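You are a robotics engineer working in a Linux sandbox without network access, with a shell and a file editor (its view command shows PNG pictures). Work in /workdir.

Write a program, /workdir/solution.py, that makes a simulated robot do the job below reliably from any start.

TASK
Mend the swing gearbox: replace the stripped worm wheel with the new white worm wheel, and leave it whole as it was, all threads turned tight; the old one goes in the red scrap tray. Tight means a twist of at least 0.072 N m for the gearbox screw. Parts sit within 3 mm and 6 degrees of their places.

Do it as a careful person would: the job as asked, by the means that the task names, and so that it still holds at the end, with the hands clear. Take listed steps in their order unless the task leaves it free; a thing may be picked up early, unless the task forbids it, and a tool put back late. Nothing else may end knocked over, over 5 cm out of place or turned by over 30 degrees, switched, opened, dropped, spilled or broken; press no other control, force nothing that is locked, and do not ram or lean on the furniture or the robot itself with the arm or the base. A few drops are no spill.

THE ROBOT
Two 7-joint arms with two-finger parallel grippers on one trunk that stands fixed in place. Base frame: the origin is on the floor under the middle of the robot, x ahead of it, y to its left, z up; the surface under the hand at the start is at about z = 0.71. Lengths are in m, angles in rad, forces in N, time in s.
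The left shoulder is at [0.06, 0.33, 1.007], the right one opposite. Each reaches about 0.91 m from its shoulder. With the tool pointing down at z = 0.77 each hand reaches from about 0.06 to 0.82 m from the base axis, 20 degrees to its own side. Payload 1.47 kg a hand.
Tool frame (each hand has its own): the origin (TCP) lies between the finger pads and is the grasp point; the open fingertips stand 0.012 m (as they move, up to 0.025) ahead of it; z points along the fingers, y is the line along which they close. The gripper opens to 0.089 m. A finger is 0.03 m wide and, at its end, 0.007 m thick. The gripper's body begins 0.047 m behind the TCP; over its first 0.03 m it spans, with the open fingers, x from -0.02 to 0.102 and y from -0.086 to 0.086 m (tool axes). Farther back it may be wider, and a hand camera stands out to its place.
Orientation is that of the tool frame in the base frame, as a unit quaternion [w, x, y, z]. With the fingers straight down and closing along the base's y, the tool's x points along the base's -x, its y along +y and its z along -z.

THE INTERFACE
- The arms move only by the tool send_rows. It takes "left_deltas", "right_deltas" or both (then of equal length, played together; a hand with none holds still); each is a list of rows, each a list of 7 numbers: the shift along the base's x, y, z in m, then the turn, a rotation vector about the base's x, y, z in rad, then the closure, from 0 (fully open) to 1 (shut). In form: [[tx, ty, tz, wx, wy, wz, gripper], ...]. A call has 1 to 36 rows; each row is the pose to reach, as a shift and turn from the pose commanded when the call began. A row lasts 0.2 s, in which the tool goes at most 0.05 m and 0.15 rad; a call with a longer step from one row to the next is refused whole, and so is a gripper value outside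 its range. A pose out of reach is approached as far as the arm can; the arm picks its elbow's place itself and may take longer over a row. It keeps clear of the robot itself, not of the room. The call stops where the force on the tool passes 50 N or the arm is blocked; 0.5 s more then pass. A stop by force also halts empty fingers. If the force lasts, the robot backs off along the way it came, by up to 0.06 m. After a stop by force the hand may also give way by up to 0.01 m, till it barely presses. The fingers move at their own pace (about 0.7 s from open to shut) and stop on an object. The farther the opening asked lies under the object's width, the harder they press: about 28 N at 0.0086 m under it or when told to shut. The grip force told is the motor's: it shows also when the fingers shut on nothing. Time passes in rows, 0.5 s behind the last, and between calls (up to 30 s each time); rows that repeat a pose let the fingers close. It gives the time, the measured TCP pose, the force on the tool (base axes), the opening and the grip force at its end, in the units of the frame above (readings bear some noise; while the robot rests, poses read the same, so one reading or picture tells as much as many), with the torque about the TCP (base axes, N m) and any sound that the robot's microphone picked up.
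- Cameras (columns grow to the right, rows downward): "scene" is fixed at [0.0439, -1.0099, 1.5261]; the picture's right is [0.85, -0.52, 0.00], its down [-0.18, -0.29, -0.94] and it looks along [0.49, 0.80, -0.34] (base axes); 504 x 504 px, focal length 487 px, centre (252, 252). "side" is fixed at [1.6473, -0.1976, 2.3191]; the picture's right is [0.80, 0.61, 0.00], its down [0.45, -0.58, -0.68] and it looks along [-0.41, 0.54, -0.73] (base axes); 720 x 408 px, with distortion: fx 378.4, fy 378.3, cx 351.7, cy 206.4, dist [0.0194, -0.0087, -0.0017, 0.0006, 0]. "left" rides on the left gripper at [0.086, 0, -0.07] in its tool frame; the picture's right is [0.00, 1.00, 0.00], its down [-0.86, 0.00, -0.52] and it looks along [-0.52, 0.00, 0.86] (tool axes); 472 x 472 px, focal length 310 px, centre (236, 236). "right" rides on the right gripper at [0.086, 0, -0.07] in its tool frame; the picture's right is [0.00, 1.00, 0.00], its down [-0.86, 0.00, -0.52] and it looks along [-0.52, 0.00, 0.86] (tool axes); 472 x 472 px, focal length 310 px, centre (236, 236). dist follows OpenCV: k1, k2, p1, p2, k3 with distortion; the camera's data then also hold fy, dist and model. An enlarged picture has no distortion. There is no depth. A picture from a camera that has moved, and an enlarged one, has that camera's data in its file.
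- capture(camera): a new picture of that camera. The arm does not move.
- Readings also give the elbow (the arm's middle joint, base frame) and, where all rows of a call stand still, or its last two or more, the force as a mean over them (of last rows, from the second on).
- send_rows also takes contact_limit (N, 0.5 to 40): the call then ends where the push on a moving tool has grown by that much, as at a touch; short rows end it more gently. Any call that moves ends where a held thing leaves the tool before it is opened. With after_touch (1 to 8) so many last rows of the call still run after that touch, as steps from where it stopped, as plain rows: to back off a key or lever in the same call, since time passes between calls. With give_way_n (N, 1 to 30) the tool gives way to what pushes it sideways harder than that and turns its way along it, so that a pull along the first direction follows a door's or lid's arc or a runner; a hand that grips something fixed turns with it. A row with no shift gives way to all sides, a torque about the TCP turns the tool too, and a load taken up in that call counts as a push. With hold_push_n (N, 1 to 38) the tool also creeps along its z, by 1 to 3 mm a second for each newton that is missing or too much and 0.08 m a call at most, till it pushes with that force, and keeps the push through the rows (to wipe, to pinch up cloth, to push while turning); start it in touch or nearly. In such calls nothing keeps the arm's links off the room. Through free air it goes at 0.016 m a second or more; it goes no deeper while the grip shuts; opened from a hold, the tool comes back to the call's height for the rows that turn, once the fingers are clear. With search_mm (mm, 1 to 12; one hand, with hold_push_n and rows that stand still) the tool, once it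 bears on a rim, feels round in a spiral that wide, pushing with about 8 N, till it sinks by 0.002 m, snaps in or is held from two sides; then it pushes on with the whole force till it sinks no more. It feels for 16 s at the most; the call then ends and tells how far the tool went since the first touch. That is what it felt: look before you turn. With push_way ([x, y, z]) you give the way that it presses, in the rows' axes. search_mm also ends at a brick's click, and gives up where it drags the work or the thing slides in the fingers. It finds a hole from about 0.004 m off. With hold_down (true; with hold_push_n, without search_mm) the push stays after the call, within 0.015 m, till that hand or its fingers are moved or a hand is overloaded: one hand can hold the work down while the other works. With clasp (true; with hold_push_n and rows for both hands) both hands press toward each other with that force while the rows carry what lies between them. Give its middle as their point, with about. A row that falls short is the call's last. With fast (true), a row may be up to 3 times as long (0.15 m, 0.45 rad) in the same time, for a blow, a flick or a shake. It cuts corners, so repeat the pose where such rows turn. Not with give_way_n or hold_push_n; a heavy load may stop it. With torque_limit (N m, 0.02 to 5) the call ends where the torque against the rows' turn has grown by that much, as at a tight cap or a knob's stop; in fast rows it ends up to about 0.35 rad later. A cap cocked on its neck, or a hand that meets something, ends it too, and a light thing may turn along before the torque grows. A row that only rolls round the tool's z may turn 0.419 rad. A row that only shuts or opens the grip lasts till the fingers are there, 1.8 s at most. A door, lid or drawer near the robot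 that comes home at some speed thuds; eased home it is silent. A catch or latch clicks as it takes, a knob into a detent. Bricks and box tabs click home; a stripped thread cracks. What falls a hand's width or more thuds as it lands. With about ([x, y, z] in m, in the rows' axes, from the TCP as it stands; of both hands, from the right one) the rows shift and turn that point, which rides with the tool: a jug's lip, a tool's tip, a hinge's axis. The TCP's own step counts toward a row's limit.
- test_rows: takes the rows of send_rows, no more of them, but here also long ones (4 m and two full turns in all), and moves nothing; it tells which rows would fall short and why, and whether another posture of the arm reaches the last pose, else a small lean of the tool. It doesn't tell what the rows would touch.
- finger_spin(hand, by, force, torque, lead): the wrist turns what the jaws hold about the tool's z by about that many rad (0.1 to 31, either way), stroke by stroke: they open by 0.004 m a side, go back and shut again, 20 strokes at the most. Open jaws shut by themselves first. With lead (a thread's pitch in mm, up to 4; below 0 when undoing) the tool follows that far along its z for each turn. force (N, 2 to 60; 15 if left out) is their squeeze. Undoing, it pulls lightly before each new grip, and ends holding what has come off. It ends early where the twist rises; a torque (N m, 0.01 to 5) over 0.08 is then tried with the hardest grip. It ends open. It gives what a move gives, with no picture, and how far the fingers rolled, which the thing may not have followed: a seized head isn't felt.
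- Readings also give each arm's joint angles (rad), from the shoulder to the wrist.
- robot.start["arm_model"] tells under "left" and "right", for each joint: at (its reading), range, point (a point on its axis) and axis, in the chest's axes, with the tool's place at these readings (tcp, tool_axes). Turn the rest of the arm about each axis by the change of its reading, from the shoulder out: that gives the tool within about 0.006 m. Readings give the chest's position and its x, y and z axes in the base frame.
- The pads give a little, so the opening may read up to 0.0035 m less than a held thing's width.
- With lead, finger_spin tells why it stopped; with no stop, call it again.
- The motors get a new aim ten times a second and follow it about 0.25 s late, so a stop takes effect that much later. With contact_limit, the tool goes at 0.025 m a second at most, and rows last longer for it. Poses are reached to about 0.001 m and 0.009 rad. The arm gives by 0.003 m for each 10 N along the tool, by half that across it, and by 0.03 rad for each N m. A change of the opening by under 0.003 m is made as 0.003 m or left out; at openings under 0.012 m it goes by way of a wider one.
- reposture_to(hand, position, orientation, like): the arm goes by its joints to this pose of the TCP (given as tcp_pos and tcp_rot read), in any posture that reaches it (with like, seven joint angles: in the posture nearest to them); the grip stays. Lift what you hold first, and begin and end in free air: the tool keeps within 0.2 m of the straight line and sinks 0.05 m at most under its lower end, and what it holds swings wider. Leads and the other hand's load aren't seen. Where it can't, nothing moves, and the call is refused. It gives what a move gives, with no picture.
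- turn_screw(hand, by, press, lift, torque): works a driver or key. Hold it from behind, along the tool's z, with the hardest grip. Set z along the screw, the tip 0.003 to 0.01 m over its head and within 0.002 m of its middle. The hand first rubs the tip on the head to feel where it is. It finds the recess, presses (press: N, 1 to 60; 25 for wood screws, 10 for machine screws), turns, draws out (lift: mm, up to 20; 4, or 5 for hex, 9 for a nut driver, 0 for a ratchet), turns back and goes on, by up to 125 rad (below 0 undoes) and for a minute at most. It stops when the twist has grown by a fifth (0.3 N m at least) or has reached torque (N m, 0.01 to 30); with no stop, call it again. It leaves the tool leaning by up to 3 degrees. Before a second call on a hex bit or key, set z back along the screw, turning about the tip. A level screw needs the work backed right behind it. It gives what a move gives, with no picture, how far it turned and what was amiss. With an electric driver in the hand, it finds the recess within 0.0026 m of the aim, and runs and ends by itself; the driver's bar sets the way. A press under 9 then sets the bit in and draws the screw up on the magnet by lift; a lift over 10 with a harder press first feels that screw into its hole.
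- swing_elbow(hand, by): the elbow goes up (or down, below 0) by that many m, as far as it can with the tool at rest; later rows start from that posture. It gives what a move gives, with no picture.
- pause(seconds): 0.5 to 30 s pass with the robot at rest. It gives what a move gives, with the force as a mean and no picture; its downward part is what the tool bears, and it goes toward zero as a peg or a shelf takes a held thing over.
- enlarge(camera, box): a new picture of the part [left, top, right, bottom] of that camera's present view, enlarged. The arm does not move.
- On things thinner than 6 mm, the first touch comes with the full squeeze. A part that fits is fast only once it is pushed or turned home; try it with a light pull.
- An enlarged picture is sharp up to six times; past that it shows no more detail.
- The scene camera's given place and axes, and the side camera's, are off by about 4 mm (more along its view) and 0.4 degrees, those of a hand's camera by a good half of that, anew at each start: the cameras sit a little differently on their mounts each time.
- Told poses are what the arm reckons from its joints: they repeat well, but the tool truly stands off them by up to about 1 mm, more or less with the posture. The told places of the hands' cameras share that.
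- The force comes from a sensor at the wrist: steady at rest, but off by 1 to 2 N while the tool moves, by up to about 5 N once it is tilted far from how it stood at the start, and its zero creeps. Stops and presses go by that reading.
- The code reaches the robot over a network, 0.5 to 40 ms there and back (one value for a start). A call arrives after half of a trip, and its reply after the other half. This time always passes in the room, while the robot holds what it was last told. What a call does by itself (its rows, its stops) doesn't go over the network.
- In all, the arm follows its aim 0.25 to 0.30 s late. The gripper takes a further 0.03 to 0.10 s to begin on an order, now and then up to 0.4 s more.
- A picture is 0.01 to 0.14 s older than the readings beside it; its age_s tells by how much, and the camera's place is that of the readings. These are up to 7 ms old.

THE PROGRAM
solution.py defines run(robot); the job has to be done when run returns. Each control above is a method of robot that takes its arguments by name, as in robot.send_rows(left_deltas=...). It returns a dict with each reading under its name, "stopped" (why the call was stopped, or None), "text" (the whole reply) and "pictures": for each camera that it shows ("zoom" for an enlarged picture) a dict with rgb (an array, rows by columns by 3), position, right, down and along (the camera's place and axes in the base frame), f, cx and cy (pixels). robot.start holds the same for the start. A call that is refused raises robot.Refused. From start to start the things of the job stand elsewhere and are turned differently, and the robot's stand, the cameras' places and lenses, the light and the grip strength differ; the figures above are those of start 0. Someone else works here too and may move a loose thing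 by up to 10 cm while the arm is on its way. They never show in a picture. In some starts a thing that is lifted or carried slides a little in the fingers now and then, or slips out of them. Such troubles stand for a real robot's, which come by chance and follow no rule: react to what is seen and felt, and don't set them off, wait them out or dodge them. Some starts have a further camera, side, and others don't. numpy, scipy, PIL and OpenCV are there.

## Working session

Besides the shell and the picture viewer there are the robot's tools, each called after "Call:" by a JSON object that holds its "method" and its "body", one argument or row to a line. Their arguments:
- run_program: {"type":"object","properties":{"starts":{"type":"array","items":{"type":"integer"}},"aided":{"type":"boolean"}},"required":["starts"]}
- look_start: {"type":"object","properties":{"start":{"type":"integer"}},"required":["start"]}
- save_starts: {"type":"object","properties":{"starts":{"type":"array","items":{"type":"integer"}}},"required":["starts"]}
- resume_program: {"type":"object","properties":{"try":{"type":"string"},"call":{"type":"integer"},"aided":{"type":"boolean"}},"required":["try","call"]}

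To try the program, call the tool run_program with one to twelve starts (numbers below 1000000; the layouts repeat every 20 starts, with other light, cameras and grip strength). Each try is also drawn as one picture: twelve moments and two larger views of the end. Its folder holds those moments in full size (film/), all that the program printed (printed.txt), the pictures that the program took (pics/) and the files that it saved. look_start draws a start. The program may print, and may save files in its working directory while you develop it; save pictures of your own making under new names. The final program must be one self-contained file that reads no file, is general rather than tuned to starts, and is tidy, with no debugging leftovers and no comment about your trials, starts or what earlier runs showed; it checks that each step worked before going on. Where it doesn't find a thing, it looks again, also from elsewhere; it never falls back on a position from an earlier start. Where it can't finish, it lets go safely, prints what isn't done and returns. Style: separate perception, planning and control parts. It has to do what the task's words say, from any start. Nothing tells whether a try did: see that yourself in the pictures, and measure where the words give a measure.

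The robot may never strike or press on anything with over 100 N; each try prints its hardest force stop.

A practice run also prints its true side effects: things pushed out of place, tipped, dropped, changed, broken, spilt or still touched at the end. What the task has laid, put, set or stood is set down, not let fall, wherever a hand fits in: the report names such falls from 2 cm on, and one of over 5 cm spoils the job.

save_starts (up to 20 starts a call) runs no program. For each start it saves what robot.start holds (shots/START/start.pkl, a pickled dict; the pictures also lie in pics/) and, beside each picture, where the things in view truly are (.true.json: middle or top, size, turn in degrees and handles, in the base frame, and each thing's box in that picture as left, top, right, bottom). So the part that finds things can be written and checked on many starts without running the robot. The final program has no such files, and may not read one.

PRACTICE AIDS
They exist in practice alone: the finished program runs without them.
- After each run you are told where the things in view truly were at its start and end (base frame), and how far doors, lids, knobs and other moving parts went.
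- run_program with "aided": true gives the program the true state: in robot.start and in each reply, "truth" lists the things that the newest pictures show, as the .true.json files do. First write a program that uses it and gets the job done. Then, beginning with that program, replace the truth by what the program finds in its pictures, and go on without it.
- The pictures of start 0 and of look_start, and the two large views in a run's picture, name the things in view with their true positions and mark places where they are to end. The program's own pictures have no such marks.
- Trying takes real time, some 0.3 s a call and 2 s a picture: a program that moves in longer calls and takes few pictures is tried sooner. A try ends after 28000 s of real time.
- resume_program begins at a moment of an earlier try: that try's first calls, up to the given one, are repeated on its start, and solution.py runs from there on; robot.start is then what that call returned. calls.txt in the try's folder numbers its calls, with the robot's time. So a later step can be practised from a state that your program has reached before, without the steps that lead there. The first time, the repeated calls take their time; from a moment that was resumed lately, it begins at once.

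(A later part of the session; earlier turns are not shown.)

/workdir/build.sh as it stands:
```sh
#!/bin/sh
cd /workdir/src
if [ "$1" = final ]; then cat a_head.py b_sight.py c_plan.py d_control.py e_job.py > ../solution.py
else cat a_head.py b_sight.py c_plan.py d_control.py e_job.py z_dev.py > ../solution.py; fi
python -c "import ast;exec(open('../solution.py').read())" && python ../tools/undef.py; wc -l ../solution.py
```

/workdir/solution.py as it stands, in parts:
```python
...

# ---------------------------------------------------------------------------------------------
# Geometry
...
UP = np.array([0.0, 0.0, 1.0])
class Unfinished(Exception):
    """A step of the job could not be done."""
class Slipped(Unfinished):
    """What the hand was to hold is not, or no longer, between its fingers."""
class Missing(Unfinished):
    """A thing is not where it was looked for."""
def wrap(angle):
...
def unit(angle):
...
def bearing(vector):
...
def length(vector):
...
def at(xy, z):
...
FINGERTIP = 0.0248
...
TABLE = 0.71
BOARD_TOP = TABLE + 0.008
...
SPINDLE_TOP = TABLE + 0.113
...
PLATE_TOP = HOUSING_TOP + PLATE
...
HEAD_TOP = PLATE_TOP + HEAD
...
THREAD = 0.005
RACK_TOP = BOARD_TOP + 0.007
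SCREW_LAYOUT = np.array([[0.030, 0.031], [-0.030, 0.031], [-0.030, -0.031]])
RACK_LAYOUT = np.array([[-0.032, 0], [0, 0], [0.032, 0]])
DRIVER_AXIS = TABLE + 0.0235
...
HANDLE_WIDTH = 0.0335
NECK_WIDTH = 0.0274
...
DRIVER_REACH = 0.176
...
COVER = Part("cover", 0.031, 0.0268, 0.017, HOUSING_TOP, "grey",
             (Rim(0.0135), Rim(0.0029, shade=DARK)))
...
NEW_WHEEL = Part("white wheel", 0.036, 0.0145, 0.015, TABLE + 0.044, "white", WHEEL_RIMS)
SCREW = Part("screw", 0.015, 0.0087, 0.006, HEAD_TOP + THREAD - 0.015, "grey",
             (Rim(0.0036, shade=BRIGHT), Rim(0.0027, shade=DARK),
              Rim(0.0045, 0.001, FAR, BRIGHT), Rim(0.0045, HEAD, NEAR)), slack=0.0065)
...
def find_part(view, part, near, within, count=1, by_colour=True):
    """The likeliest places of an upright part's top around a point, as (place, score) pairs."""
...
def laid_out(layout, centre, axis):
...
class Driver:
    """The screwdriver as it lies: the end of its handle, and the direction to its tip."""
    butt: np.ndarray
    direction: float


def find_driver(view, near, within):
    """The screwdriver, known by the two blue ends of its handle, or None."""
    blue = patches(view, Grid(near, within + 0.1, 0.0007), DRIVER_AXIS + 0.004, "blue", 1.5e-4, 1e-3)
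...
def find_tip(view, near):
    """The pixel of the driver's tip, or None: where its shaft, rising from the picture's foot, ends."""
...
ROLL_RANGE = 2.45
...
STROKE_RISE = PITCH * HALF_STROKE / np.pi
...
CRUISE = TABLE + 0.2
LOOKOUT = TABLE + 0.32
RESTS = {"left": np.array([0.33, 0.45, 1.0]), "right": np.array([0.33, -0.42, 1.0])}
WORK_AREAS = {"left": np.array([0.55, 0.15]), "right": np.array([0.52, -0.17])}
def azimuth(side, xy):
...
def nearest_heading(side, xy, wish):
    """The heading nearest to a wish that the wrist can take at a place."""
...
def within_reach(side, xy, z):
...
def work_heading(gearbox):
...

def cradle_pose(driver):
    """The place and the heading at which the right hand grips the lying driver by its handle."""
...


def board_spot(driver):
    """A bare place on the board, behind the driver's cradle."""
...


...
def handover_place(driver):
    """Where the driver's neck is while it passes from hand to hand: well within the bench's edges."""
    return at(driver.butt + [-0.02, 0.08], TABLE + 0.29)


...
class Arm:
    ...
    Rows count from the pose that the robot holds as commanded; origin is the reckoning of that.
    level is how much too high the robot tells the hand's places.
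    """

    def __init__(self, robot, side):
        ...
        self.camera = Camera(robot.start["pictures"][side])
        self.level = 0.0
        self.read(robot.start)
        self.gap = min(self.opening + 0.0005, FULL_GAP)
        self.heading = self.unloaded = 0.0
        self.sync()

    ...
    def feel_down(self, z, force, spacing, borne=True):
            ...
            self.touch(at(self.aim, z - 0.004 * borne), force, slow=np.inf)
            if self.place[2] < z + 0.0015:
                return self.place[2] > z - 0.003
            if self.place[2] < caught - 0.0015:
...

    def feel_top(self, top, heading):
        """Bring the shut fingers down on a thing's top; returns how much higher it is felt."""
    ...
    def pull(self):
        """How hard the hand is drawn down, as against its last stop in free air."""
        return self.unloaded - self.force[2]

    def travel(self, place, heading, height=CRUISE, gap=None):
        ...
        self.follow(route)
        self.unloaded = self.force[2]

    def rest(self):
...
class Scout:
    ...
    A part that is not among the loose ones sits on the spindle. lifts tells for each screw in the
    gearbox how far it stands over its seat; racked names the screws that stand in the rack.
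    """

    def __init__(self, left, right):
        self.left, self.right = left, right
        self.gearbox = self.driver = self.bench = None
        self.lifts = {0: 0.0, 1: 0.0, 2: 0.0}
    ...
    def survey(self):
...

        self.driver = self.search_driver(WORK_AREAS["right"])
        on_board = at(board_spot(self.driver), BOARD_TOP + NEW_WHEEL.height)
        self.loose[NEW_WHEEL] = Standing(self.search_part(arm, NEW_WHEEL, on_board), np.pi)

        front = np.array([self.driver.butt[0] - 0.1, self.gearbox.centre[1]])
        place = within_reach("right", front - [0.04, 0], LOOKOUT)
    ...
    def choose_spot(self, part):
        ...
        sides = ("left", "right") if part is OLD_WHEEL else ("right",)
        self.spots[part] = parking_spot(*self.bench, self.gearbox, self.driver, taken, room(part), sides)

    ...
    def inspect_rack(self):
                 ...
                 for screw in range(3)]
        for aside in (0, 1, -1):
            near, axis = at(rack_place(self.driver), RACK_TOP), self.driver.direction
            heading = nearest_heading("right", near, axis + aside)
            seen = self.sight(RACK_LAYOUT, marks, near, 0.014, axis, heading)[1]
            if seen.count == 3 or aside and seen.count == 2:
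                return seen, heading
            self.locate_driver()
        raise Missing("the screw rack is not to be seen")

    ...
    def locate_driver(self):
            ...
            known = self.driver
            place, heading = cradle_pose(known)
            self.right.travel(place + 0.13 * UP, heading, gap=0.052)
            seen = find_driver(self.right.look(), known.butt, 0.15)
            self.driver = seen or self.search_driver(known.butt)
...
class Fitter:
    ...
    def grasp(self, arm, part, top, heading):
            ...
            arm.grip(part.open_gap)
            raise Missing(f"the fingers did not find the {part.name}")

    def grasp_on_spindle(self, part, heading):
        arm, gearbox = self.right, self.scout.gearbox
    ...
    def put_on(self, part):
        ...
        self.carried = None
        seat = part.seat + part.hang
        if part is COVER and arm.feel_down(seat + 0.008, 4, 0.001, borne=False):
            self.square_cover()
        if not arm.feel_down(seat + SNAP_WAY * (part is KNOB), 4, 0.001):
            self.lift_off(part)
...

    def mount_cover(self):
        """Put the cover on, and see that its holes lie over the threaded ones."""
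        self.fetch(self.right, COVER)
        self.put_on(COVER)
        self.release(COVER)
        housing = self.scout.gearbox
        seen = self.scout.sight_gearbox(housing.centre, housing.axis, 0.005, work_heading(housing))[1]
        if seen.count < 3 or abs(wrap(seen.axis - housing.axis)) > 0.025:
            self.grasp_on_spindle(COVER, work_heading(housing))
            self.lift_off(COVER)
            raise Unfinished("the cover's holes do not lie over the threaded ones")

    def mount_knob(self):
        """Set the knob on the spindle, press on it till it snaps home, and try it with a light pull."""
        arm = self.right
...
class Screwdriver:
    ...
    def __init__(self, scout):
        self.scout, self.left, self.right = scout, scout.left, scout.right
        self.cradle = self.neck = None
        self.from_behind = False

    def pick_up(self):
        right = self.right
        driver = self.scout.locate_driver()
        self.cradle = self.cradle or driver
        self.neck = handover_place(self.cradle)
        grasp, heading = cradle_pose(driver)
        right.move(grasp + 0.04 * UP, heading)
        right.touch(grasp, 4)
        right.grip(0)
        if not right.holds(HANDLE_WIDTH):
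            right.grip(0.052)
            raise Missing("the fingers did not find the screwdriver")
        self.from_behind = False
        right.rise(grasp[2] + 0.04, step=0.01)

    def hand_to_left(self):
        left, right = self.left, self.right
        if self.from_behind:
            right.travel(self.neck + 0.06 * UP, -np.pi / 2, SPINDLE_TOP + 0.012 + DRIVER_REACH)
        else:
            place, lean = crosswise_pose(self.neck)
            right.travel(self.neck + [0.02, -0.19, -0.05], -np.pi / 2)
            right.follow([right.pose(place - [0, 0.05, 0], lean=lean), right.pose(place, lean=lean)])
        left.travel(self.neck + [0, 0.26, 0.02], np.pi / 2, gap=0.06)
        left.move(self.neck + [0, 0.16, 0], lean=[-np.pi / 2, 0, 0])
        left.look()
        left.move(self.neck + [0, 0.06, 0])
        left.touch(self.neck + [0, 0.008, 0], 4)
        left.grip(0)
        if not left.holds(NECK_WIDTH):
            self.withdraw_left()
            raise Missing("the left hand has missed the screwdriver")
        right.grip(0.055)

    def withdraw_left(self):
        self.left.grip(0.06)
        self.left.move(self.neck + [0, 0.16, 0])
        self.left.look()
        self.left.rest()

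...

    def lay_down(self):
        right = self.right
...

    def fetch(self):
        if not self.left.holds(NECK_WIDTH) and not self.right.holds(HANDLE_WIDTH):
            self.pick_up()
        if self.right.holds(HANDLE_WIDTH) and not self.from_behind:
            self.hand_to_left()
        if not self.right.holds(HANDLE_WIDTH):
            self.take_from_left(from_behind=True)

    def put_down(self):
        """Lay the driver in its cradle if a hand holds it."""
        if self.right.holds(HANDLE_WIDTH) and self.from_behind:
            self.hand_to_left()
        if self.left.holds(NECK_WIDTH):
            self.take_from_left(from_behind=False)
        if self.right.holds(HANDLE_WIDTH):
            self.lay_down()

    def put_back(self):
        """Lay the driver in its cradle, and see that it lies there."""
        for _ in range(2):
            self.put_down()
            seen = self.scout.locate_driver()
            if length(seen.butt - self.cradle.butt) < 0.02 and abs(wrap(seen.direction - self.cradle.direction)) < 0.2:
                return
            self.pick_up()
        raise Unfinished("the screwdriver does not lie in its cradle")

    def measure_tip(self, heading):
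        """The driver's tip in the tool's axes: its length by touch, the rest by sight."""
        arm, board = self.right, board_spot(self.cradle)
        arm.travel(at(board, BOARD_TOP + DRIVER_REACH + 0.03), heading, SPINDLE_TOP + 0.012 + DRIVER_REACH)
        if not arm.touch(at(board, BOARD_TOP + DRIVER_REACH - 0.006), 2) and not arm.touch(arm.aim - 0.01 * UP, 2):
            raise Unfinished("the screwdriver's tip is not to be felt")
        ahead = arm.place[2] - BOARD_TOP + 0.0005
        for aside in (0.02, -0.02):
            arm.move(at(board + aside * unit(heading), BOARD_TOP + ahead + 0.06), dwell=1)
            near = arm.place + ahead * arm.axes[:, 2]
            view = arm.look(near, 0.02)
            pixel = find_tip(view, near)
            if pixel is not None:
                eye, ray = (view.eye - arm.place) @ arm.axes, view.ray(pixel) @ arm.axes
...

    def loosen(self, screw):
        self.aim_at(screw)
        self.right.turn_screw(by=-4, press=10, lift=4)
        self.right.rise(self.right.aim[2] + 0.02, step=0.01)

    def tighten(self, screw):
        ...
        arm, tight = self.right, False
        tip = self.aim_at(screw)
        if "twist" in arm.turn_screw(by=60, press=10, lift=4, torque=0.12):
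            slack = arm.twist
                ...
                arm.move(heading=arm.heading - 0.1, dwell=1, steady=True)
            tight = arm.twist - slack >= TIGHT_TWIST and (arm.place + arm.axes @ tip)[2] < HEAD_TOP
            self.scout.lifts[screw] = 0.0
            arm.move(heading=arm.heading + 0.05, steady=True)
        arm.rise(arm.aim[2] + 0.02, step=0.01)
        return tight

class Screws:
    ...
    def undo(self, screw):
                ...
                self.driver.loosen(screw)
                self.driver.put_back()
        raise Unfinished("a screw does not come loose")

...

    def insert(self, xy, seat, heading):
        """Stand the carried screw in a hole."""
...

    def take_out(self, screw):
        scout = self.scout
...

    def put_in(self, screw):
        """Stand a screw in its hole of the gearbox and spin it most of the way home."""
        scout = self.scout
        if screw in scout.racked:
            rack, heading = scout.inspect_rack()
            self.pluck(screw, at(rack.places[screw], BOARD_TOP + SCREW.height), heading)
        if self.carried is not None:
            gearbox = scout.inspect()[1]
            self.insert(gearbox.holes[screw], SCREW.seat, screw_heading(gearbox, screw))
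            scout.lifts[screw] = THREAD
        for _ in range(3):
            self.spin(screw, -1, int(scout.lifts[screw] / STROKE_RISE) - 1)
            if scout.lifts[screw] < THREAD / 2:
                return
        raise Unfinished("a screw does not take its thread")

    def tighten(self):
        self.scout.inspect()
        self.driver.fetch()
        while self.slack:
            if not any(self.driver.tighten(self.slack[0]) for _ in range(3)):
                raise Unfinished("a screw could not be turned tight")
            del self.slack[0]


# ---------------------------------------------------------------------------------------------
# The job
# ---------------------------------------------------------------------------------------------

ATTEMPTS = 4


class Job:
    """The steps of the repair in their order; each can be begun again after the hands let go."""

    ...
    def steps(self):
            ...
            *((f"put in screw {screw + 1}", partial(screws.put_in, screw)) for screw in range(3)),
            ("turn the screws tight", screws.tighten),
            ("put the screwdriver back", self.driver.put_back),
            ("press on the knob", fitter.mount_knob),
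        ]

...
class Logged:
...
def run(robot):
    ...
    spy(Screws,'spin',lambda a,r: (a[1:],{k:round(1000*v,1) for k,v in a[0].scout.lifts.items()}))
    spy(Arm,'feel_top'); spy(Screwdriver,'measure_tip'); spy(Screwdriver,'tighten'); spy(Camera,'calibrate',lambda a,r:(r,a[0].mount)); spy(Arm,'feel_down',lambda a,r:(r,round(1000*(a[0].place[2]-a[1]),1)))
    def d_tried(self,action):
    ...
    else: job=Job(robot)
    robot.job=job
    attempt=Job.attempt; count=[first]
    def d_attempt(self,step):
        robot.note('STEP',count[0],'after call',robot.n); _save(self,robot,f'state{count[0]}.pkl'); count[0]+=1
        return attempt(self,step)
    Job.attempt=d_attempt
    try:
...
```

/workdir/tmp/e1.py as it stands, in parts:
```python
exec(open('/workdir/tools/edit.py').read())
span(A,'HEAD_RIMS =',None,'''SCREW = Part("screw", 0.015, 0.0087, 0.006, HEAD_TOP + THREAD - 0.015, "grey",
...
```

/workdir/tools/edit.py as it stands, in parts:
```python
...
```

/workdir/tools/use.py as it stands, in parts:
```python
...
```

```bash
cd /workdir && python - <<'E'
import glob,re,collections,json
import numpy as np
for f in sorted(glob.glob('runs/0[23]*/log.txt')):
    seen=collections.defaultdict(list); n=0
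    for l in open(f):
        m=re.match(r'(\d+) ',l)
        if m: n=int(m.group(1))
        m=re.match(r'## truth (.*?) \[(.*?)\] (\S+) (\S+)',l)
        if m and 'screws' not in m.group(1): seen[m.group(1)].append((n,eval('['+m.group(2)+']'),m.group(3),m.group(4)))
    out=[]
    for k,v in seen.items():
        if any(w in k for w in('knob','collar','cover','wheel','screwdriver')): continue
        d=np.linalg.norm(np.array(v[0][1])-v[-1][1])
        if d>0.008: out.append(f'{k} {d:.3f} at {v[-1][0]}')
    w=[v for k,v in seen.items() if 'white' in k]
    if w and len(w[0])>1 and w[0][1][1][2]<0.75 and w[0][1][0]<38: out.append(f'white {w[0][:2]}')
    if out: print(f.split('/')[1],out)
t=json.load(open(glob.glob('shots/0/pics/*right*.true.json')[0]))
for x in (t if isinstance(t,list) else t.get('things',t)): print(x)
E
```

```text
{'name': 'pedestal fan motor', 'centre': [0.497, -0.101, 0.766], 'size': [0.2, 0.11, 0.112], 'yaw': -88.0, 'tilt': 0, 'foot_top_z': [0.71, 0.822], 'box': [332, 110, 472, 221]}
{'name': 'white worm wheel', 'centre': [0.536, -0.286, 0.736], 'size': [0.029, 0.029, 0.036], 'yaw': 135.0, 'tilt': 0, 'foot_top_z': [0.718, 0.754], 'box': [258, 179, 282, 205]}
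{'name': 'black gearbox cover', 'centre': [0.498, -0.151, 0.788], 'size': [0.078, 0.076, 0.031], 'yaw': -88.0, 'tilt': 0, 'foot_top_z': [0.773, 0.804], 'box': [358, 139, 446, 209]}
{'name': 'gearbox screw', 'centre': [0.466, -0.122, 0.773], 'size': [0.009, 0.009, 0.015], 'yaw': -88.0, 'tilt': 0, 'foot_top_z': [0.765, 0.78], 'box': [432, 143, 443, 152]}
{'name': 'gearbox screw', 'centre': [0.468, -0.182, 0.773], 'size': [0.009, 0.009, 0.015], 'yaw': -88.0, 'tilt': 0, 'foot_top_z': [0.765, 0.78], 'box': [374, 144, 384, 154]}
{'name': 'gearbox screw', 'centre': [0.53, -0.18, 0.773], 'size': [0.009, 0.009, 0.015], 'yaw': -88.0, 'tilt': 0, 'foot_top_z': [0.765, 0.78], 'box': [363, 200, 372, 208]}
{'name': 'cream pull knob', 'centre': [0.498, -0.151, 0.823], 'size': [0.022, 0.022, 0.026], 'yaw': -88.0, 'tilt': 0, 'foot_top_z': [0.81, 0.836], 'box': [408, 181, 441, 209]}
{'name': 'gear scrap', 'top': [0.509, 0.087, 0.714], 'size': [0.104, 0.104], 'yaw': -80.0}
{'name': 'blue screwdriver', 'centre': [0.467, -0.34, 0.733], 'size': [0.204, 0.034, 0.031], 'yaw': -90.0, 'tilt': 0, 'foot_top_z': [0.718, 0.749], 'handles': [[0.467, -0.284, 0.733]], 'box': [140, 122, 317, 153]}
{'name': 'gear board', 'centre': [0.515, -0.34, 0.721], 'size': [0.225, 0.16, 0.022], 'yaw': -90.0, 'tilt': 0, 'foot_top_z': [0.71, 0.732], 'box': [129, 105, 325, 227]}
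{'name': 'red scrap tray', 'centre': [0.509, 0.087, 0.722], 'size': [0.11, 0.11, 0.025], 'yaw': -80.0, 'tilt': 0, 'foot_top_z': [0.71, 0.735]}
{'name': 'gearbox leaflet', 'centre': [0.706, -0.098, 0.844], 'size': [0.42, 0.193, 0.265], 'yaw': -90.0, 'tilt': 0, 'foot_top_z': [0.711, 0.976], 'box': [248, 235, 472, 472]}
{'name': 'copper wire', 'centre': [0.63, 0.333, 0.718], 'corners': [[0.967, 0.082, 0.748], [0.35, 0.745, 0.754], [0.35, 0.745, 0.754], [0.923, 0.067, 0.711]], 'top_z': 0.778}
```

```bash
cd /workdir && python - <<'E'
import glob,re,collections,json
import numpy as np
for f in sorted(glob.glob('runs/0[23]*/log.txt')):
    last={}; n=0; out=[]; where=''
    for l in open(f):
        m=re.match(r'(\d+) ',l)
        if m: n=int(m.group(1))
        if l.startswith('>>'): where=l[3:].strip()
        m=re.match(r'## truth (.*?) \[(.*?)\] (\S+) (\S+)',l)
        if m and 'screws' not in m.group(1):
            k=m.group(1); p=np.array(eval('['+m.group(2)+']'))
            if k in last and p[2]<0.745 and last[k][2]<0.745 and np.linalg.norm(p-last[k])>0.006 and 'set_down' not in where: out.append(f'{k} {last[k]}->{p} {m.group(3)} {m.group(4)} @{n} {where[-40:]}')
            last[k]=p
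    if out: print(f.split('/')[1],out)
E
grep -h "slid in\|TROUBLE" runs/0[23]*/log.txt | sort | uniq -c | sort -rn | head -20; cat tools/slide.py
```

```text
021_start100 ['brass clutch collar [ 0.388 -0.275  0.715]->[ 0.388 -0.274  0.74 ] -90.0 1 @206 traced>pick_up>check_hold[collar]']
021_start102 ['brass clutch collar [ 0.439 -0.142  0.715]->[ 0.438 -0.142  0.739] -92.0 0 @208 traced>pick_up>check_hold[collar]']
021_start104 ['brass clutch collar [ 0.378 -0.206  0.715]->[ 0.378 -0.206  0.739] -97.0 0 @207 traced>pick_up>check_hold[collar]']
021_start106 ['brass clutch collar [ 0.386 -0.212  0.715]->[ 0.387 -0.213  0.741] -91.0 0 @207 traced>pick_up>check_hold[collar]']
021_start109 ['brass clutch collar [ 0.394 -0.203  0.715]->[ 0.393 -0.203  0.739] -95.0 0 @207 traced>pick_up>check_hold[collar]']
021_start112 ['brass clutch collar [ 0.485 -0.208  0.715]->[ 0.486 -0.208  0.74 ] -92.0 0 @211 traced>pick_up>check_hold[collar]']
023_start101 ['white worm wheel [ 0.53  -0.011  0.728]->[ 0.437 -0.004  0.728] 11.0 0 @241 ']
025_start121 ['stripped worm wheel [ 0.531 -0.024  0.728]->[ 0.562 -0.017  0.728] -76.0 94 @199 ', 'stripped worm wheel [ 0.562 -0.017  0.728]->[ 0.57  -0.013  0.723] -66.0 108 @213 scrap>search_tray>search[stripped wheel]']
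025_start139 ['white worm wheel [ 0.579 -0.221  0.736]->[ 0.61  -0.221  0.729] 67.0 44 @105 en_cover>undo>spin>inspect>sight_gearbox']
030_start122 ['cream pull knob [ 0.383 -0.159  0.723]->[ 0.302 -0.207  0.723] -91.0 0 @505 ']
030_start143 ['stripped worm wheel [ 0.368 -0.242  0.728]->[ 0.418 -0.249  0.729] -78.0 33 @228 ']
030_start149 ['stripped worm wheel [ 0.345 -0.138  0.728]->[ 0.388 -0.1    0.728] -94.0 0 @228 ']
     32 ## TROUBLE the fingers do not get down around a screw's head
     18 ## TROUBLE the cover's screws do not stand upright in their holes
     11 ## TROUBLE a screw has slipped from the hand
      7 ## TROUBLE a screw's head is not to be seen
      6 ## TROUBLE what the right hand held has slipped from it
      6 ## TROUBLE the stripped wheel is not to be seen
      5 ## TROUBLE two views of the gearbox do not agree
      4 ## TROUBLE the white wheel is not to be seen
      4 ## TROUBLE the knob does not snap home
      3 ## TROUBLE there is no room on the bench to put the parts down
      3 ## TROUBLE the screwdriver is not to be seen
      3 ## TROUBLE the right arm does not reach [ 0.59  -0.002  1.06 ]
      3 ## TROUBLE the knob is not to be seen
      3 ## TROUBLE something is in the way of the knob
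      2 ## TROUBLE what the left hand held has slipped from it
      2 ## TROUBLE the right arm stopped in row 11 (right hand): the force on the tool passed its limit at 58 N (the readings are from after the stop) (hand on the other arm); the commanded pose is now the measured one
      2 ## TROUBLE the cover does not go down to its seat
      1 ## TROUBLE the white wheel does not go down to its seat
      1 ## TROUBLE the right arm stopped in row 13 (right hand): the force on the tool passed its limit at 50 N (the readings are from after the stop); the commanded pose is now the measured one
      1 ## TROUBLE the right arm stopped in row 10 (right hand): the force on the tool passed its limit at 58 N (the readings are from after the stop) (hand on the other arm); the commanded pose is now the measured one
exec(open('/workdir/tools/use.py').read())
# slide.py prefix: true in-hand offset at each hold check
for d in sorted(glob.glob(f'/workdir/runs/{sys.argv[1]}*')):
    run=os.path.basename(d); out=[]
    for f in sorted(glob.glob(d+'/p*.pkl')):
        q=pickle.load(open(f,'rb'))
        if 'check_hold' not in q['label'] or not q['truth']: continue
        name=q['label'].split('[')[-1][:-1]; P=PARTS[name]; t=T(q,NAMES[name])
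        if not t: continue
        t=t[0]; want=q['tcp']+(FINGERTIP-P.depth+P.height/2)*q['axes'][:,2]; e=(np.array(t['centre'])-want)*1000
        if np.linalg.norm(e[:2])>2.2 or abs(e[2])>1.8 or t['tilt']>2: out.append(f"{os.path.basename(f)[1:-4]} {name} {q['side'][0]} {e.round(1)} t{t['tilt']}")
    print(run,'; '.join(out))
```

```bash
cd /workdir && python tools/grid.py tmp/g.png 4 400 $(for s in 140 141 143 144 145 146 147 148 149 150 122 132; do python - <<E
import sys; sys.path.insert(0,'tools')
from pics import *
q=[q for q in labelled('030_start$s',lambda l:l.endswith('survey>survey') or l=='survey')]
print('runs/030_start$s/p%03d.png'%q[0]['n'])
E
done)
```

```text
(no output)
```

View /workdir/tmp/g.png

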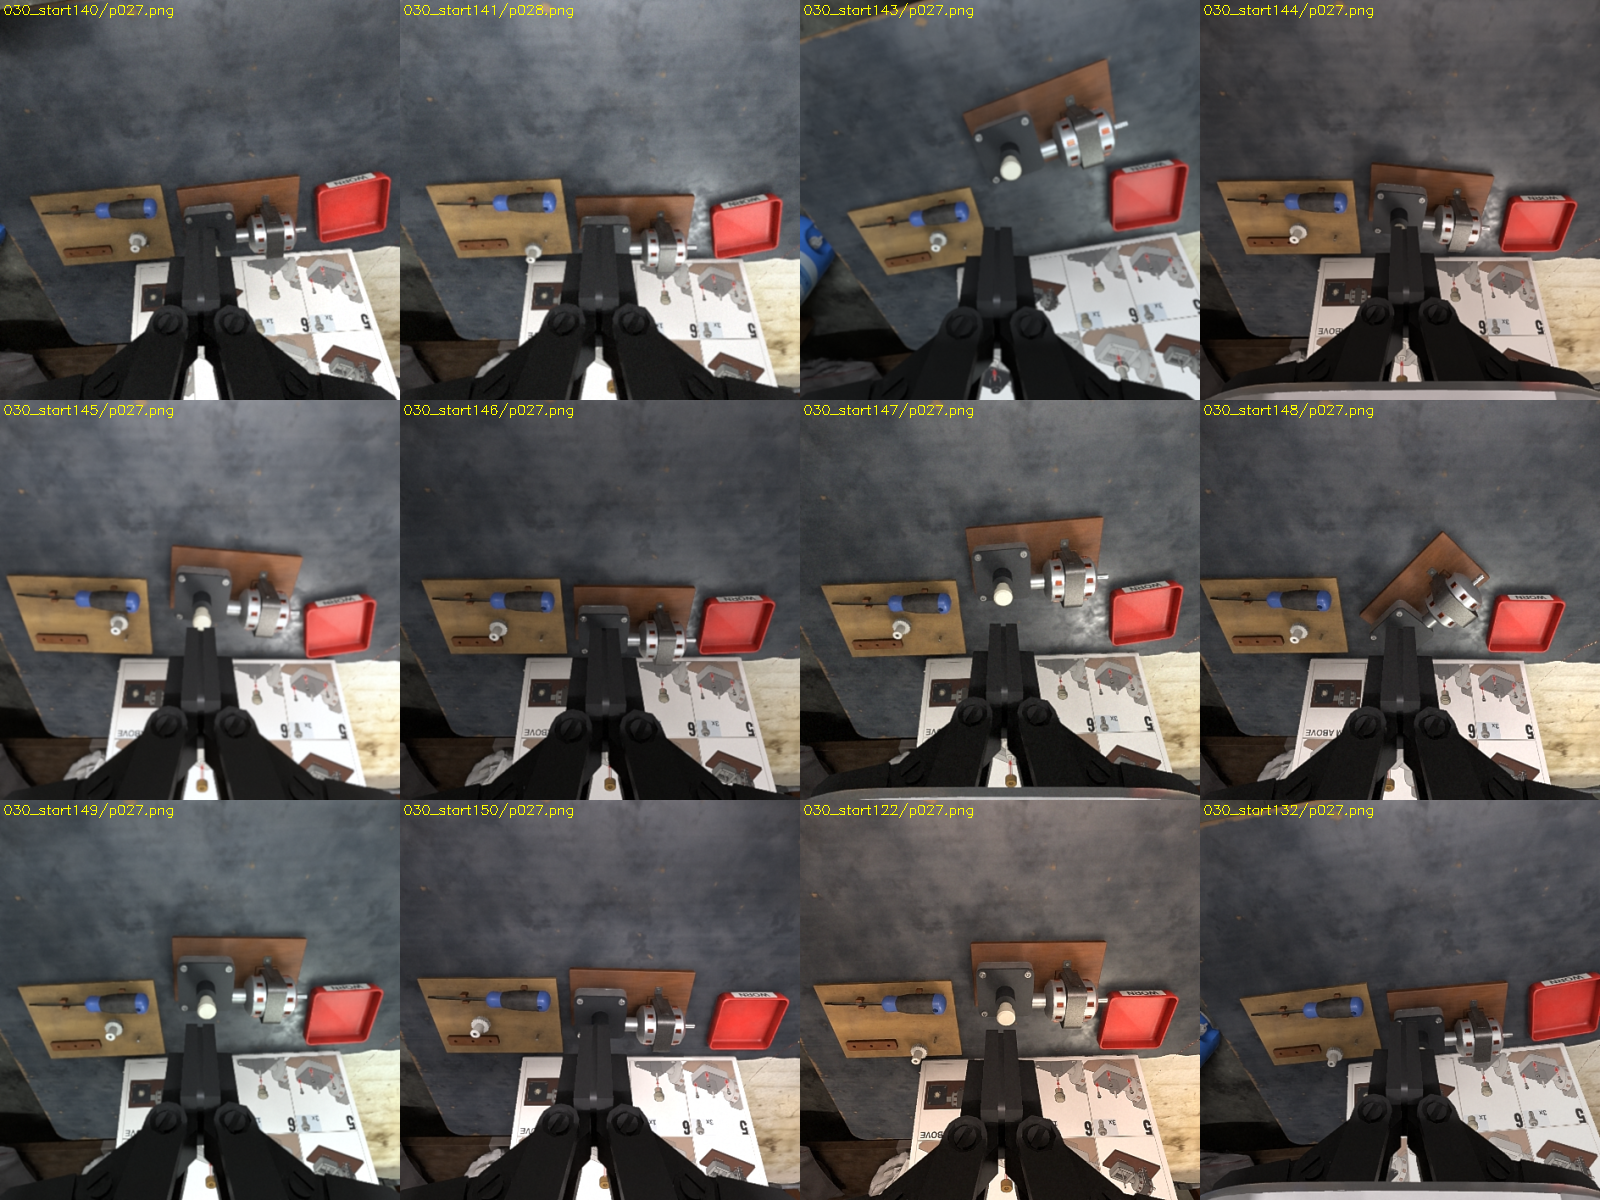

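```bash
cd /workdir && cp -r src tmp/src_031 && cat > tmp/e4.py <<'E'
exec(open('/workdir/tools/edit.py').read())
# ---- control
sub(D,'''    level is how much too high the robot tells the hand's places.
''','''    level is how much too high the robot tells the hand's places, and hang is how far the foot of
    what the hand holds lies under the grasp point.
''')
sub(D,"        self.level = 0.0\n","        self.level = self.hang = self.heading = 0.0\n")
sub(D,"        self.heading = self.unloaded = 0.0\n","        self.unloaded = self.force\n")
sub(D,"        self.unloaded = self.force[2]\n","        self.unloaded = self.force\n")
sub(D,"        return self.unloaded - self.force[2]\n","        return self.unloaded[2] - self.force[2]\n")
sub(D,'''            if self.place[2] < z + 0.0015:
''','''            if self.place[2] < z + 0.0012:
''')
sub(D,'''    def feel_top(self''','''    def bear(self, way, force):
        """Shift in small steps till the hand bears on something with a force."""
        for _ in range(5):
            if (self.unloaded - self.force) @ way < force:
                self.move(self.aim + 0.0004 * way, steady=True)

    def feel_top(self''')
# ---- sight
sub(B,'''    butt: np.ndarray
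    direction: float
''','''    butt: np.ndarray
    direction: float

    def lies_like(self, other):
        return length(self.butt - other.butt) < 0.009 and abs(wrap(self.direction - other.direction)) < 0.07
''')
# ---- plan
span(C,"def cradle_pose","def board_spot",'''def handle_pose(driver, along=0.022, reverse=False):
    """The place and the heading at which the right hand grips the lying driver by its handle."""
    place = at(driver.butt + along * unit(driver.direction), DRIVER_AXIS + 0.013)
    return place, nearest_heading("right", place, driver.direction + np.pi * reverse)


def is_reversed(driver):
    """Whether the wrist can only take the lying driver with the camera toward its butt."""
    return abs(wrap(driver.direction - azimuth("right", driver.butt))) > ROLL_RANGE - 0.2


''')
sub(C,"    return at(driver.butt + [-0.02, 0.08], TABLE + 0.29)","    return at([min(driver.butt[0] - 0.02, 0.52), driver.butt[1] + 0.08], TABLE + 0.29)")
# ---- scout
sub(J,'''    gearbox how far it stands over its seat; racked names the screws that stand in the rack.
''','''    gearbox how far it stands over its seat; racked names the screws that stand in the rack. cradle
    is how the screwdriver lies in its place on the board, and driver is how it was last seen.
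''')
sub(J,"self.gearbox = self.driver = self.bench = None","self.gearbox = self.cradle = self.driver = self.bench = None")
sub(J,'''        self.driver = self.search_driver(WORK_AREAS["right"])
        on_board = at(board_spot(self.driver), BOARD_TOP + NEW_WHEEL.height)
''','''        self.driver = self.search_driver(WORK_AREAS["right"])
        self.cradle = self.locate_driver()
        on_board = at(board_spot(self.cradle), BOARD_TOP + NEW_WHEEL.height)
''')
sub(J,"np.array([self.driver.butt[0] - 0.1,","np.array([self.cradle.butt[0] - 0.1,")
sub(J,"self.gearbox, self.driver, taken","self.gearbox, self.cradle, taken")
sub(J,'''        for aside in (0, 1, -1):
            near, axis = at(rack_place(self.driver), RACK_TOP), self.driver.direction
            heading = nearest_heading("right", near, axis + aside)
            seen = self.sight(RACK_LAYOUT, marks, near, 0.014, axis, heading)[1]
            if seen.count == 3 or aside and seen.count == 2:
                return seen, heading
            self.locate_driver()
''','''        near, axis = at(rack_place(self.cradle), RACK_TOP), self.cradle.direction
        for aside, within in ((0, 0.014), (1, 0.014), (-1, 0.014), (0, 0.06)):
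            heading = nearest_heading("right", near, axis + aside)
            seen = self.sight(RACK_LAYOUT, marks, near, within, axis, heading)[1]
            if seen.count == 3 or aside and seen.count == 2:
                return seen, heading
''')
sub(J,'''            place, heading = cradle_pose(known)
            self.right.travel(place + 0.13 * UP, heading, gap=0.052)
''','''            reverse = is_reversed(known)
            place, heading = handle_pose(known, 0.022 + 0.06 * reverse, reverse)
            self.right.travel(within_reach("right", place, place[2] + 0.13), heading, gap=0.052)
''')
# ---- fitter
sub(J,'''            raise Missing(f"the fingers did not find the {part.name}")
''','''            raise Missing(f"the fingers did not find the {part.name}")
        arm.hang = arm.place[2] - top[2] + part.height
''')
sub(J,'''        seat = part.seat + part.hang
        if part is COVER and arm.feel_down(seat + 0.008, 4, 0.001, borne=False):
            self.square_cover()
''','''        seat = part.seat + arm.hang
        if part is COVER and arm.feel_down(seat + 0.008, 4, 0.001, borne=False):
            self.square_cover()
            arm.bear(at(-unit(gearbox.axis), 0), 1.5)
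''')
span(J,"    def mount_cover","    def mount_knob",'''    def mount_cover(self):
        """Put the cover on; see that its holes lie over the threaded ones, and feel that it lies flat."""
        self.mount(COVER)
        housing = self.scout.gearbox
        heading = work_heading(housing)
        seen = self.scout.sight_gearbox(housing.centre, housing.axis, 0.005, heading)[1]
        corner = at(laid_out(FREE_CORNER, housing.centre, housing.axis), PLATE_TOP)
        if (seen.count < 3 or abs(wrap(seen.axis - housing.axis)) > 0.025
                or self.right.feel_top(corner, nearest_heading("right", corner, housing.axis + np.pi / 2)) > 0.001):
            self.grasp_on_spindle(COVER, heading)
            self.lift_off(COVER)
            raise Unfinished("the cover does not sit true on the housing")

''')
sub(A,"RACK_LAYOUT =","FREE_CORNER = np.array([0.027, -0.022])\nRACK_LAYOUT =")
# ---- driver
span(J,"        self.cradle = self.neck = None","    def hand_to_left",'''        self.from_behind = False
        self.tip = DRIVER_REACH * UP

    @property
    def neck(self):
        return handover_place(self.scout.cradle)

    def lift(self, place, heading):
        """Take the lying driver by its handle, with the fingers at a place or as near to it as they get."""
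        right = self.right
        right.travel(at(place, DRIVER_AXIS + 0.055), heading)
        if right.touch(place, 4, slow=0.02):
            right.move(right.aim + 0.003 * UP)
        right.grip(0)
        if not right.holds(HANDLE_WIDTH) or right.place[2] > DRIVER_AXIS + FINGERTIP:
            right.grip(0.052)
            return False
        self.from_behind = False
        right.rise(right.aim[2] + 0.04, step=0.01)
        return True

    def lay(self, place, heading):
        right = self.right
        right.travel(place + 0.035 * UP, heading)
        right.touch(place - 0.005 * UP, 3, slow=0.02)
        right.grip(0.052)
        right.rise(CRUISE)
        self.scout.driver = self.scout.cradle

    def tidy(self):
        """See that the driver lies in its cradle, and bring it there if it does not."""
        cradle = self.scout.cradle
        for along in (0.022, 0.07, 0.022, 0.07):
            seen = self.scout.locate_driver()
            if seen.lies_like(cradle):
                return
            reverse = is_reversed(seen)
            place, heading = handle_pose(seen, along, reverse)
            if self.lift(at(place, TABLE + FINGERTIP - 0.002), heading):
                self.lay(*handle_pose(cradle, along, reverse))
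        raise Unfinished("the screwdriver does not lie in its cradle")

''')
sub(J,"            right.travel(self.neck + 0.06 * UP, -np.pi / 2, SPINDLE_TOP + 0.012 + DRIVER_REACH)\n",
"""            self.raise_tip()
            right.move(self.neck + 0.06 * UP, -np.pi / 2, np.zeros(3))
""")
span(J,"    def lay_down","    def loosen",'''    def fetch(self):
        if not self.left.holds(NECK_WIDTH) and not self.right.holds(HANDLE_WIDTH):
            self.tidy()
            if not self.lift(*handle_pose(self.scout.driver)):
                raise Missing("the fingers did not find the screwdriver")
        if self.right.holds(HANDLE_WIDTH) and not self.from_behind:
            self.hand_to_left()
        if not self.right.holds(HANDLE_WIDTH):
            self.take_from_left(from_behind=True)

    def put_down(self):
        """Lay the driver in its cradle if a hand holds it."""
        right = self.right
        if right.holds(HANDLE_WIDTH) and self.from_behind:
            self.hand_to_left()
        if self.left.holds(NECK_WIDTH):
            self.take_from_left(from_behind=False)
        if right.holds(HANDLE_WIDTH):
            if length(right.lean) > 1:
                right.follow([right.pose(right.aim - [0, 0.05, 0]),
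                              right.pose(self.neck + [0.02, -0.19, -0.05], lean=np.zeros(3))])
            self.lay(*handle_pose(self.scout.cradle))

    @property
    def tip_place(self):
        return self.right.place + self.right.axes @ self.tip

    def bring_tip(self, goal, heading, dwell=0):
        place, lean = driver_pose(goal, self.tip, heading)
        self.right.move(place, heading, lean, dwell=dwell)

    def raise_tip(self):
        self.bring_tip(at(self.tip_place, max(self.tip_place[2], TIP_CRUISE)), self.right.heading)

    def carry_tip(self, goal, heading):
        self.raise_tip()
        self.bring_tip(at(goal, TIP_CRUISE), heading)
        self.bring_tip(goal, heading, dwell=1)

    def measure_tip(self, heading):
        """Find the driver's tip in the tool's axes: its length by touch, the rest by sight."""
        arm, board = self.right, board_spot(self.scout.cradle)
        self.carry_tip(at(board, BOARD_TOP + 0.03), heading)
        if not arm.touch(arm.aim - 0.042 * UP, 2, slow=0.02):
            raise Unfinished("the screwdriver's tip is not to be felt")
        ahead = (arm.place[2] - BOARD_TOP + 0.0005) / -arm.axes[2, 2]
        for aside in (0.02, -0.02):
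            self.bring_tip(at(board + aside * unit(heading), BOARD_TOP + 0.06), heading, dwell=1)
            near = arm.place + ahead * arm.axes[:, 2]
            view = arm.look(near, 0.02)
            pixel = find_tip(view, near)
            if pixel is not None:
                eye, ray = (view.eye - arm.place) @ arm.axes, view.ray(pixel) @ arm.axes
                self.tip = eye + ray * (ahead - eye[2]) / ray[2]
                return
        raise Unfinished("the screwdriver's tip is not to be seen")

    def aim_at(self, screw):
        """Bring the driver's tip just over a screw's head."""
        head = at(self.scout.gearbox.holes[screw], HEAD_TOP + self.scout.lifts[screw])
        heading = azimuth("right", head) + 1.4
        self.measure_tip(heading)
        self.carry_tip(head + 0.03 * UP, heading)
        head, score = find_part(self.right.look(head, 0.02), SCREW, head, 0.006, by_colour=False)[0]
        if score < 0.6:
            raise Unfinished("a screw's head is not to be seen")
        for _ in range(5):
            self.bring_tip(head + 0.006 * UP, heading)
            if length((self.tip_place - head)[:2]) < 0.0008:
                break

''')
sub(J,"        tip = self.aim_at(screw)\n","        self.aim_at(screw)\n")
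sub(J,"(arm.place + arm.axes @ tip)[2] < HEAD_TOP","self.tip_place[2] < HEAD_TOP")
sub(J,"        self.right.rise(self.right.aim[2] + 0.02, step=0.01)\n","        self.bring_tip(self.tip_place + 0.02 * UP, self.right.heading)\n")
sub(J,"        arm.rise(arm.aim[2] + 0.02, step=0.01)\n        return tight","        self.bring_tip(self.tip_place + 0.02 * UP, arm.heading)\n        return tight")
sub(J,"        left.look()\n","")
sub(J,"        self.left.look()\n","")
sub(J,"                self.driver.put_back()\n","                self.driver.put_down()\n")
sub(C,"LOOKOUT = TABLE + 0.32\n","TIP_CRUISE = SPINDLE_TOP + 0.012\nLOOKOUT = TABLE + 0.32\n")
# ---- screws
span(J,"    def insert(self","    def take_out",'''    def insert(self, hole, depth, beside, heading):
        """Stand the carried screw in a hole, after touching its tip down beside it to gauge its length."""
        arm = self.right
        beside = hole + at(0.008 * unit(beside), arm.hang)
        arm.travel(beside + 0.012 * UP, heading)
        if not arm.holds(SCREW.width):
            raise Slipped("a screw has slipped from the hand")
        if not arm.touch(beside - 0.005 * UP, 2):
            raise Unfinished("a screw's tip is not to be felt")
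        rim = arm.place[2]
        arm.follow([arm.pose(at(beside, rim + 0.003)), *[arm.pose(at(hole, rim + 0.003))] * 2])
        if not arm.feel_down(rim - depth, 2, 0.0009):
            arm.rise(CRUISE)
            raise Unfinished("a screw does not go into its hole")
        arm.grip(SCREW.open_gap)
        self.carried = None
        arm.rise(CRUISE)

    def park(self):
        """Stand the carried screw, if there is one, in the rack."""
        screw = self.carried
        if screw is not None:
            rack, heading = self.scout.inspect_rack()
            inward = rack.axis + np.pi * (screw == 2)
            self.insert(at(rack.holes[screw], RACK_TOP), RACK_TOP - BOARD_TOP, inward, heading)
            self.scout.racked.add(screw)

''')
span(J,"    def put_in(self","# -----------------------------------------------------------------------------",'''    def put_in(self, screw):
        """Stand a screw in its hole of the gearbox."""
        scout = self.scout
        if screw in scout.racked:
            rack, heading = scout.inspect_rack()
            self.pluck(screw, at(rack.places[screw], BOARD_TOP + SCREW.height), heading)
        if self.carried is not None:
            gearbox = scout.inspect()[1]
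            hole = gearbox.holes[screw]
            self.insert(at(hole, PLATE_TOP), PLATE_TOP - SCREW.seat, bearing(gearbox.centre - hole),
                        screw_heading(gearbox, screw))
            scout.lifts[screw] = THREAD

    def run_down(self, screw):
        """Spin a screw most of the way home."""
        lifts = self.scout.lifts
        for _ in range(3):
            self.spin(screw, -1, int(lifts[screw] / STROKE_RISE) - 1)
            if lifts[screw] < THREAD / 2:
                return
        raise Unfinished("a screw does not take its thread")

    def tighten(self):
        if self.slack:
            self.scout.inspect()
            self.driver.fetch()
        while self.slack:
            if not any(self.driver.tighten(self.slack[0]) for _ in range(3)):
                raise Unfinished("a screw could not be turned tight")
            del self.slack[0]
        self.driver.put_down()


''')
sub(J,'''            ("turn the screws tight", screws.tighten),
            ("put the screwdriver back", self.driver.put_back),
            ("press on the knob", fitter.mount_knob),
''','''            *((f"run down screw {screw + 1}", partial(screws.run_down, screw)) for screw in range(3)),
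            ("turn the screws tight", screws.tighten),
            ("press on the knob", fitter.mount_knob),
            ("see that the screwdriver is back in its cradle", self.driver.tidy),
''')
sub(Z,"spy(Screwdriver,'measure_tip')","spy(Screwdriver,'measure_tip',lambda a,r:a[0].tip); spy(Arm,'bear',lambda a,r:a[0].force-a[0].unloaded)")
sub(Z,"    robot.job=job\n","""    robot.job=job
    for a in (job.left,job.right):
        if np.ndim(a.unloaded)==0: a.unloaded=a.force; a.hang=0.034
    if not hasattr(job.scout,'cradle'): job.scout.cradle=job.driver.__dict__.get('cradle') or job.scout.driver; job.driver.tip=DRIVER_REACH*UP
    if RESUME and len(RESUME)>2: first=RESUME[2]
""")
E
python tmp/e4.py && ./build.sh && cat > tools/dev.sh <<'E'
#!/bin/sh
# dev.sh run step[,first] [stop] [experiment file]: build solution.py for a resume
cd /workdir; ./build.sh | grep -v solution.py
{ echo "RESUME=('$1',$2)"; [ -n "$3" ] && echo "STOP_AFTER=$3"; [ -n "$4" ] && cat $4; } >> solution.py
grep "STEP ${2%%,*} " runs/$1/log.txt
E
sh tools/dev.sh 030_start140 12 15
```

```text
undefined [] unused ['persistent_id', 'persistent_load']
1814 ../solution.py
undefined [] unused ['persistent_id', 'persistent_load']
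## STEP 12 after call 268
```

Call:
{"method": "resume_program", "body": {
  "try": "030_start140",
  "call": 268,
  "aided": true
}}

```text
start 140: the program ran to its end; ended at 749 s after 92 calls; force stops 0; side effects: none; picture: runs/032_start140/film.png
truly, at the start (base frame, m): pedestal fan motor middle [0.497, -0.101, 0.766], turned -88.0 degrees; white worm wheel middle [0.536, -0.286, 0.736], turned 135.0 degrees; black gearbox cover middle [0.498, -0.151, 0.788], turned -88.0 degrees; gearbox screw middle [0.466, -0.122, 0.773], turned -88.0 degrees; gearbox screw middle [0.468, -0.182, 0.773], turned -88.0 degrees; gearbox screw middle [0.53, -0.18, 0.773], turned -88.0 degrees; cream pull knob middle [0.498, -0.151, 0.823], turned -88.0 degrees; gear scrap top [0.509, 0.087, 0.714], turned -80.0 degrees; red scrap tray middle [0.509, 0.087, 0.722], turned -80.0 degrees; blue screwdriver middle [0.467, -0.34, 0.733], turned -90.0 degrees; gearbox leaflet middle [0.706, -0.098, 0.844], turned -90.0 degrees; gear board middle [0.515, -0.34, 0.721], turned -90.0 degrees; copper wire middle [0.63, 0.333, 0.718]
truly, at the end (base frame, m): pedestal fan motor middle [0.497, -0.102, 0.766], turned -88.0 degrees; white worm wheel middle [0.498, -0.152, 0.772], turned 80.0 degrees; brass clutch collar middle [0.498, -0.152, 0.795], turned -91.0 degrees; black gearbox cover middle [0.499, -0.152, 0.788], turned -88.0 degrees; gearbox screw middle [0.466, -0.123, 0.778], turned -134.0 degrees; gearbox screw middle [0.468, -0.183, 0.778], turned -139.0 degrees; cream pull knob middle [0.386, -0.337, 0.723], turned -88.0 degrees; stripped worm wheel middle [0.512, 0.09, 0.732], turned -77.0 degrees; gear scrap top [0.509, 0.087,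 0.714], turned -80.0 degrees; blue screwdriver middle [0.467, -0.34, 0.733], turned -90.0 degrees; gear board middle [0.515, -0.34, 0.721], turned -90.0 degrees; wire spool middle [0.35, 0.794, 0.785], turned -90.0 degrees; copper wire middle [0.63, 0.333, 0.718]
truly, parts that move: red side cutters handle turns from 0 (shut) to 38 (open) degrees: -0 at the start, -0 to -0 on the way, -0 at the end
The gearbox is mended.
calls 360 cpu 4
```

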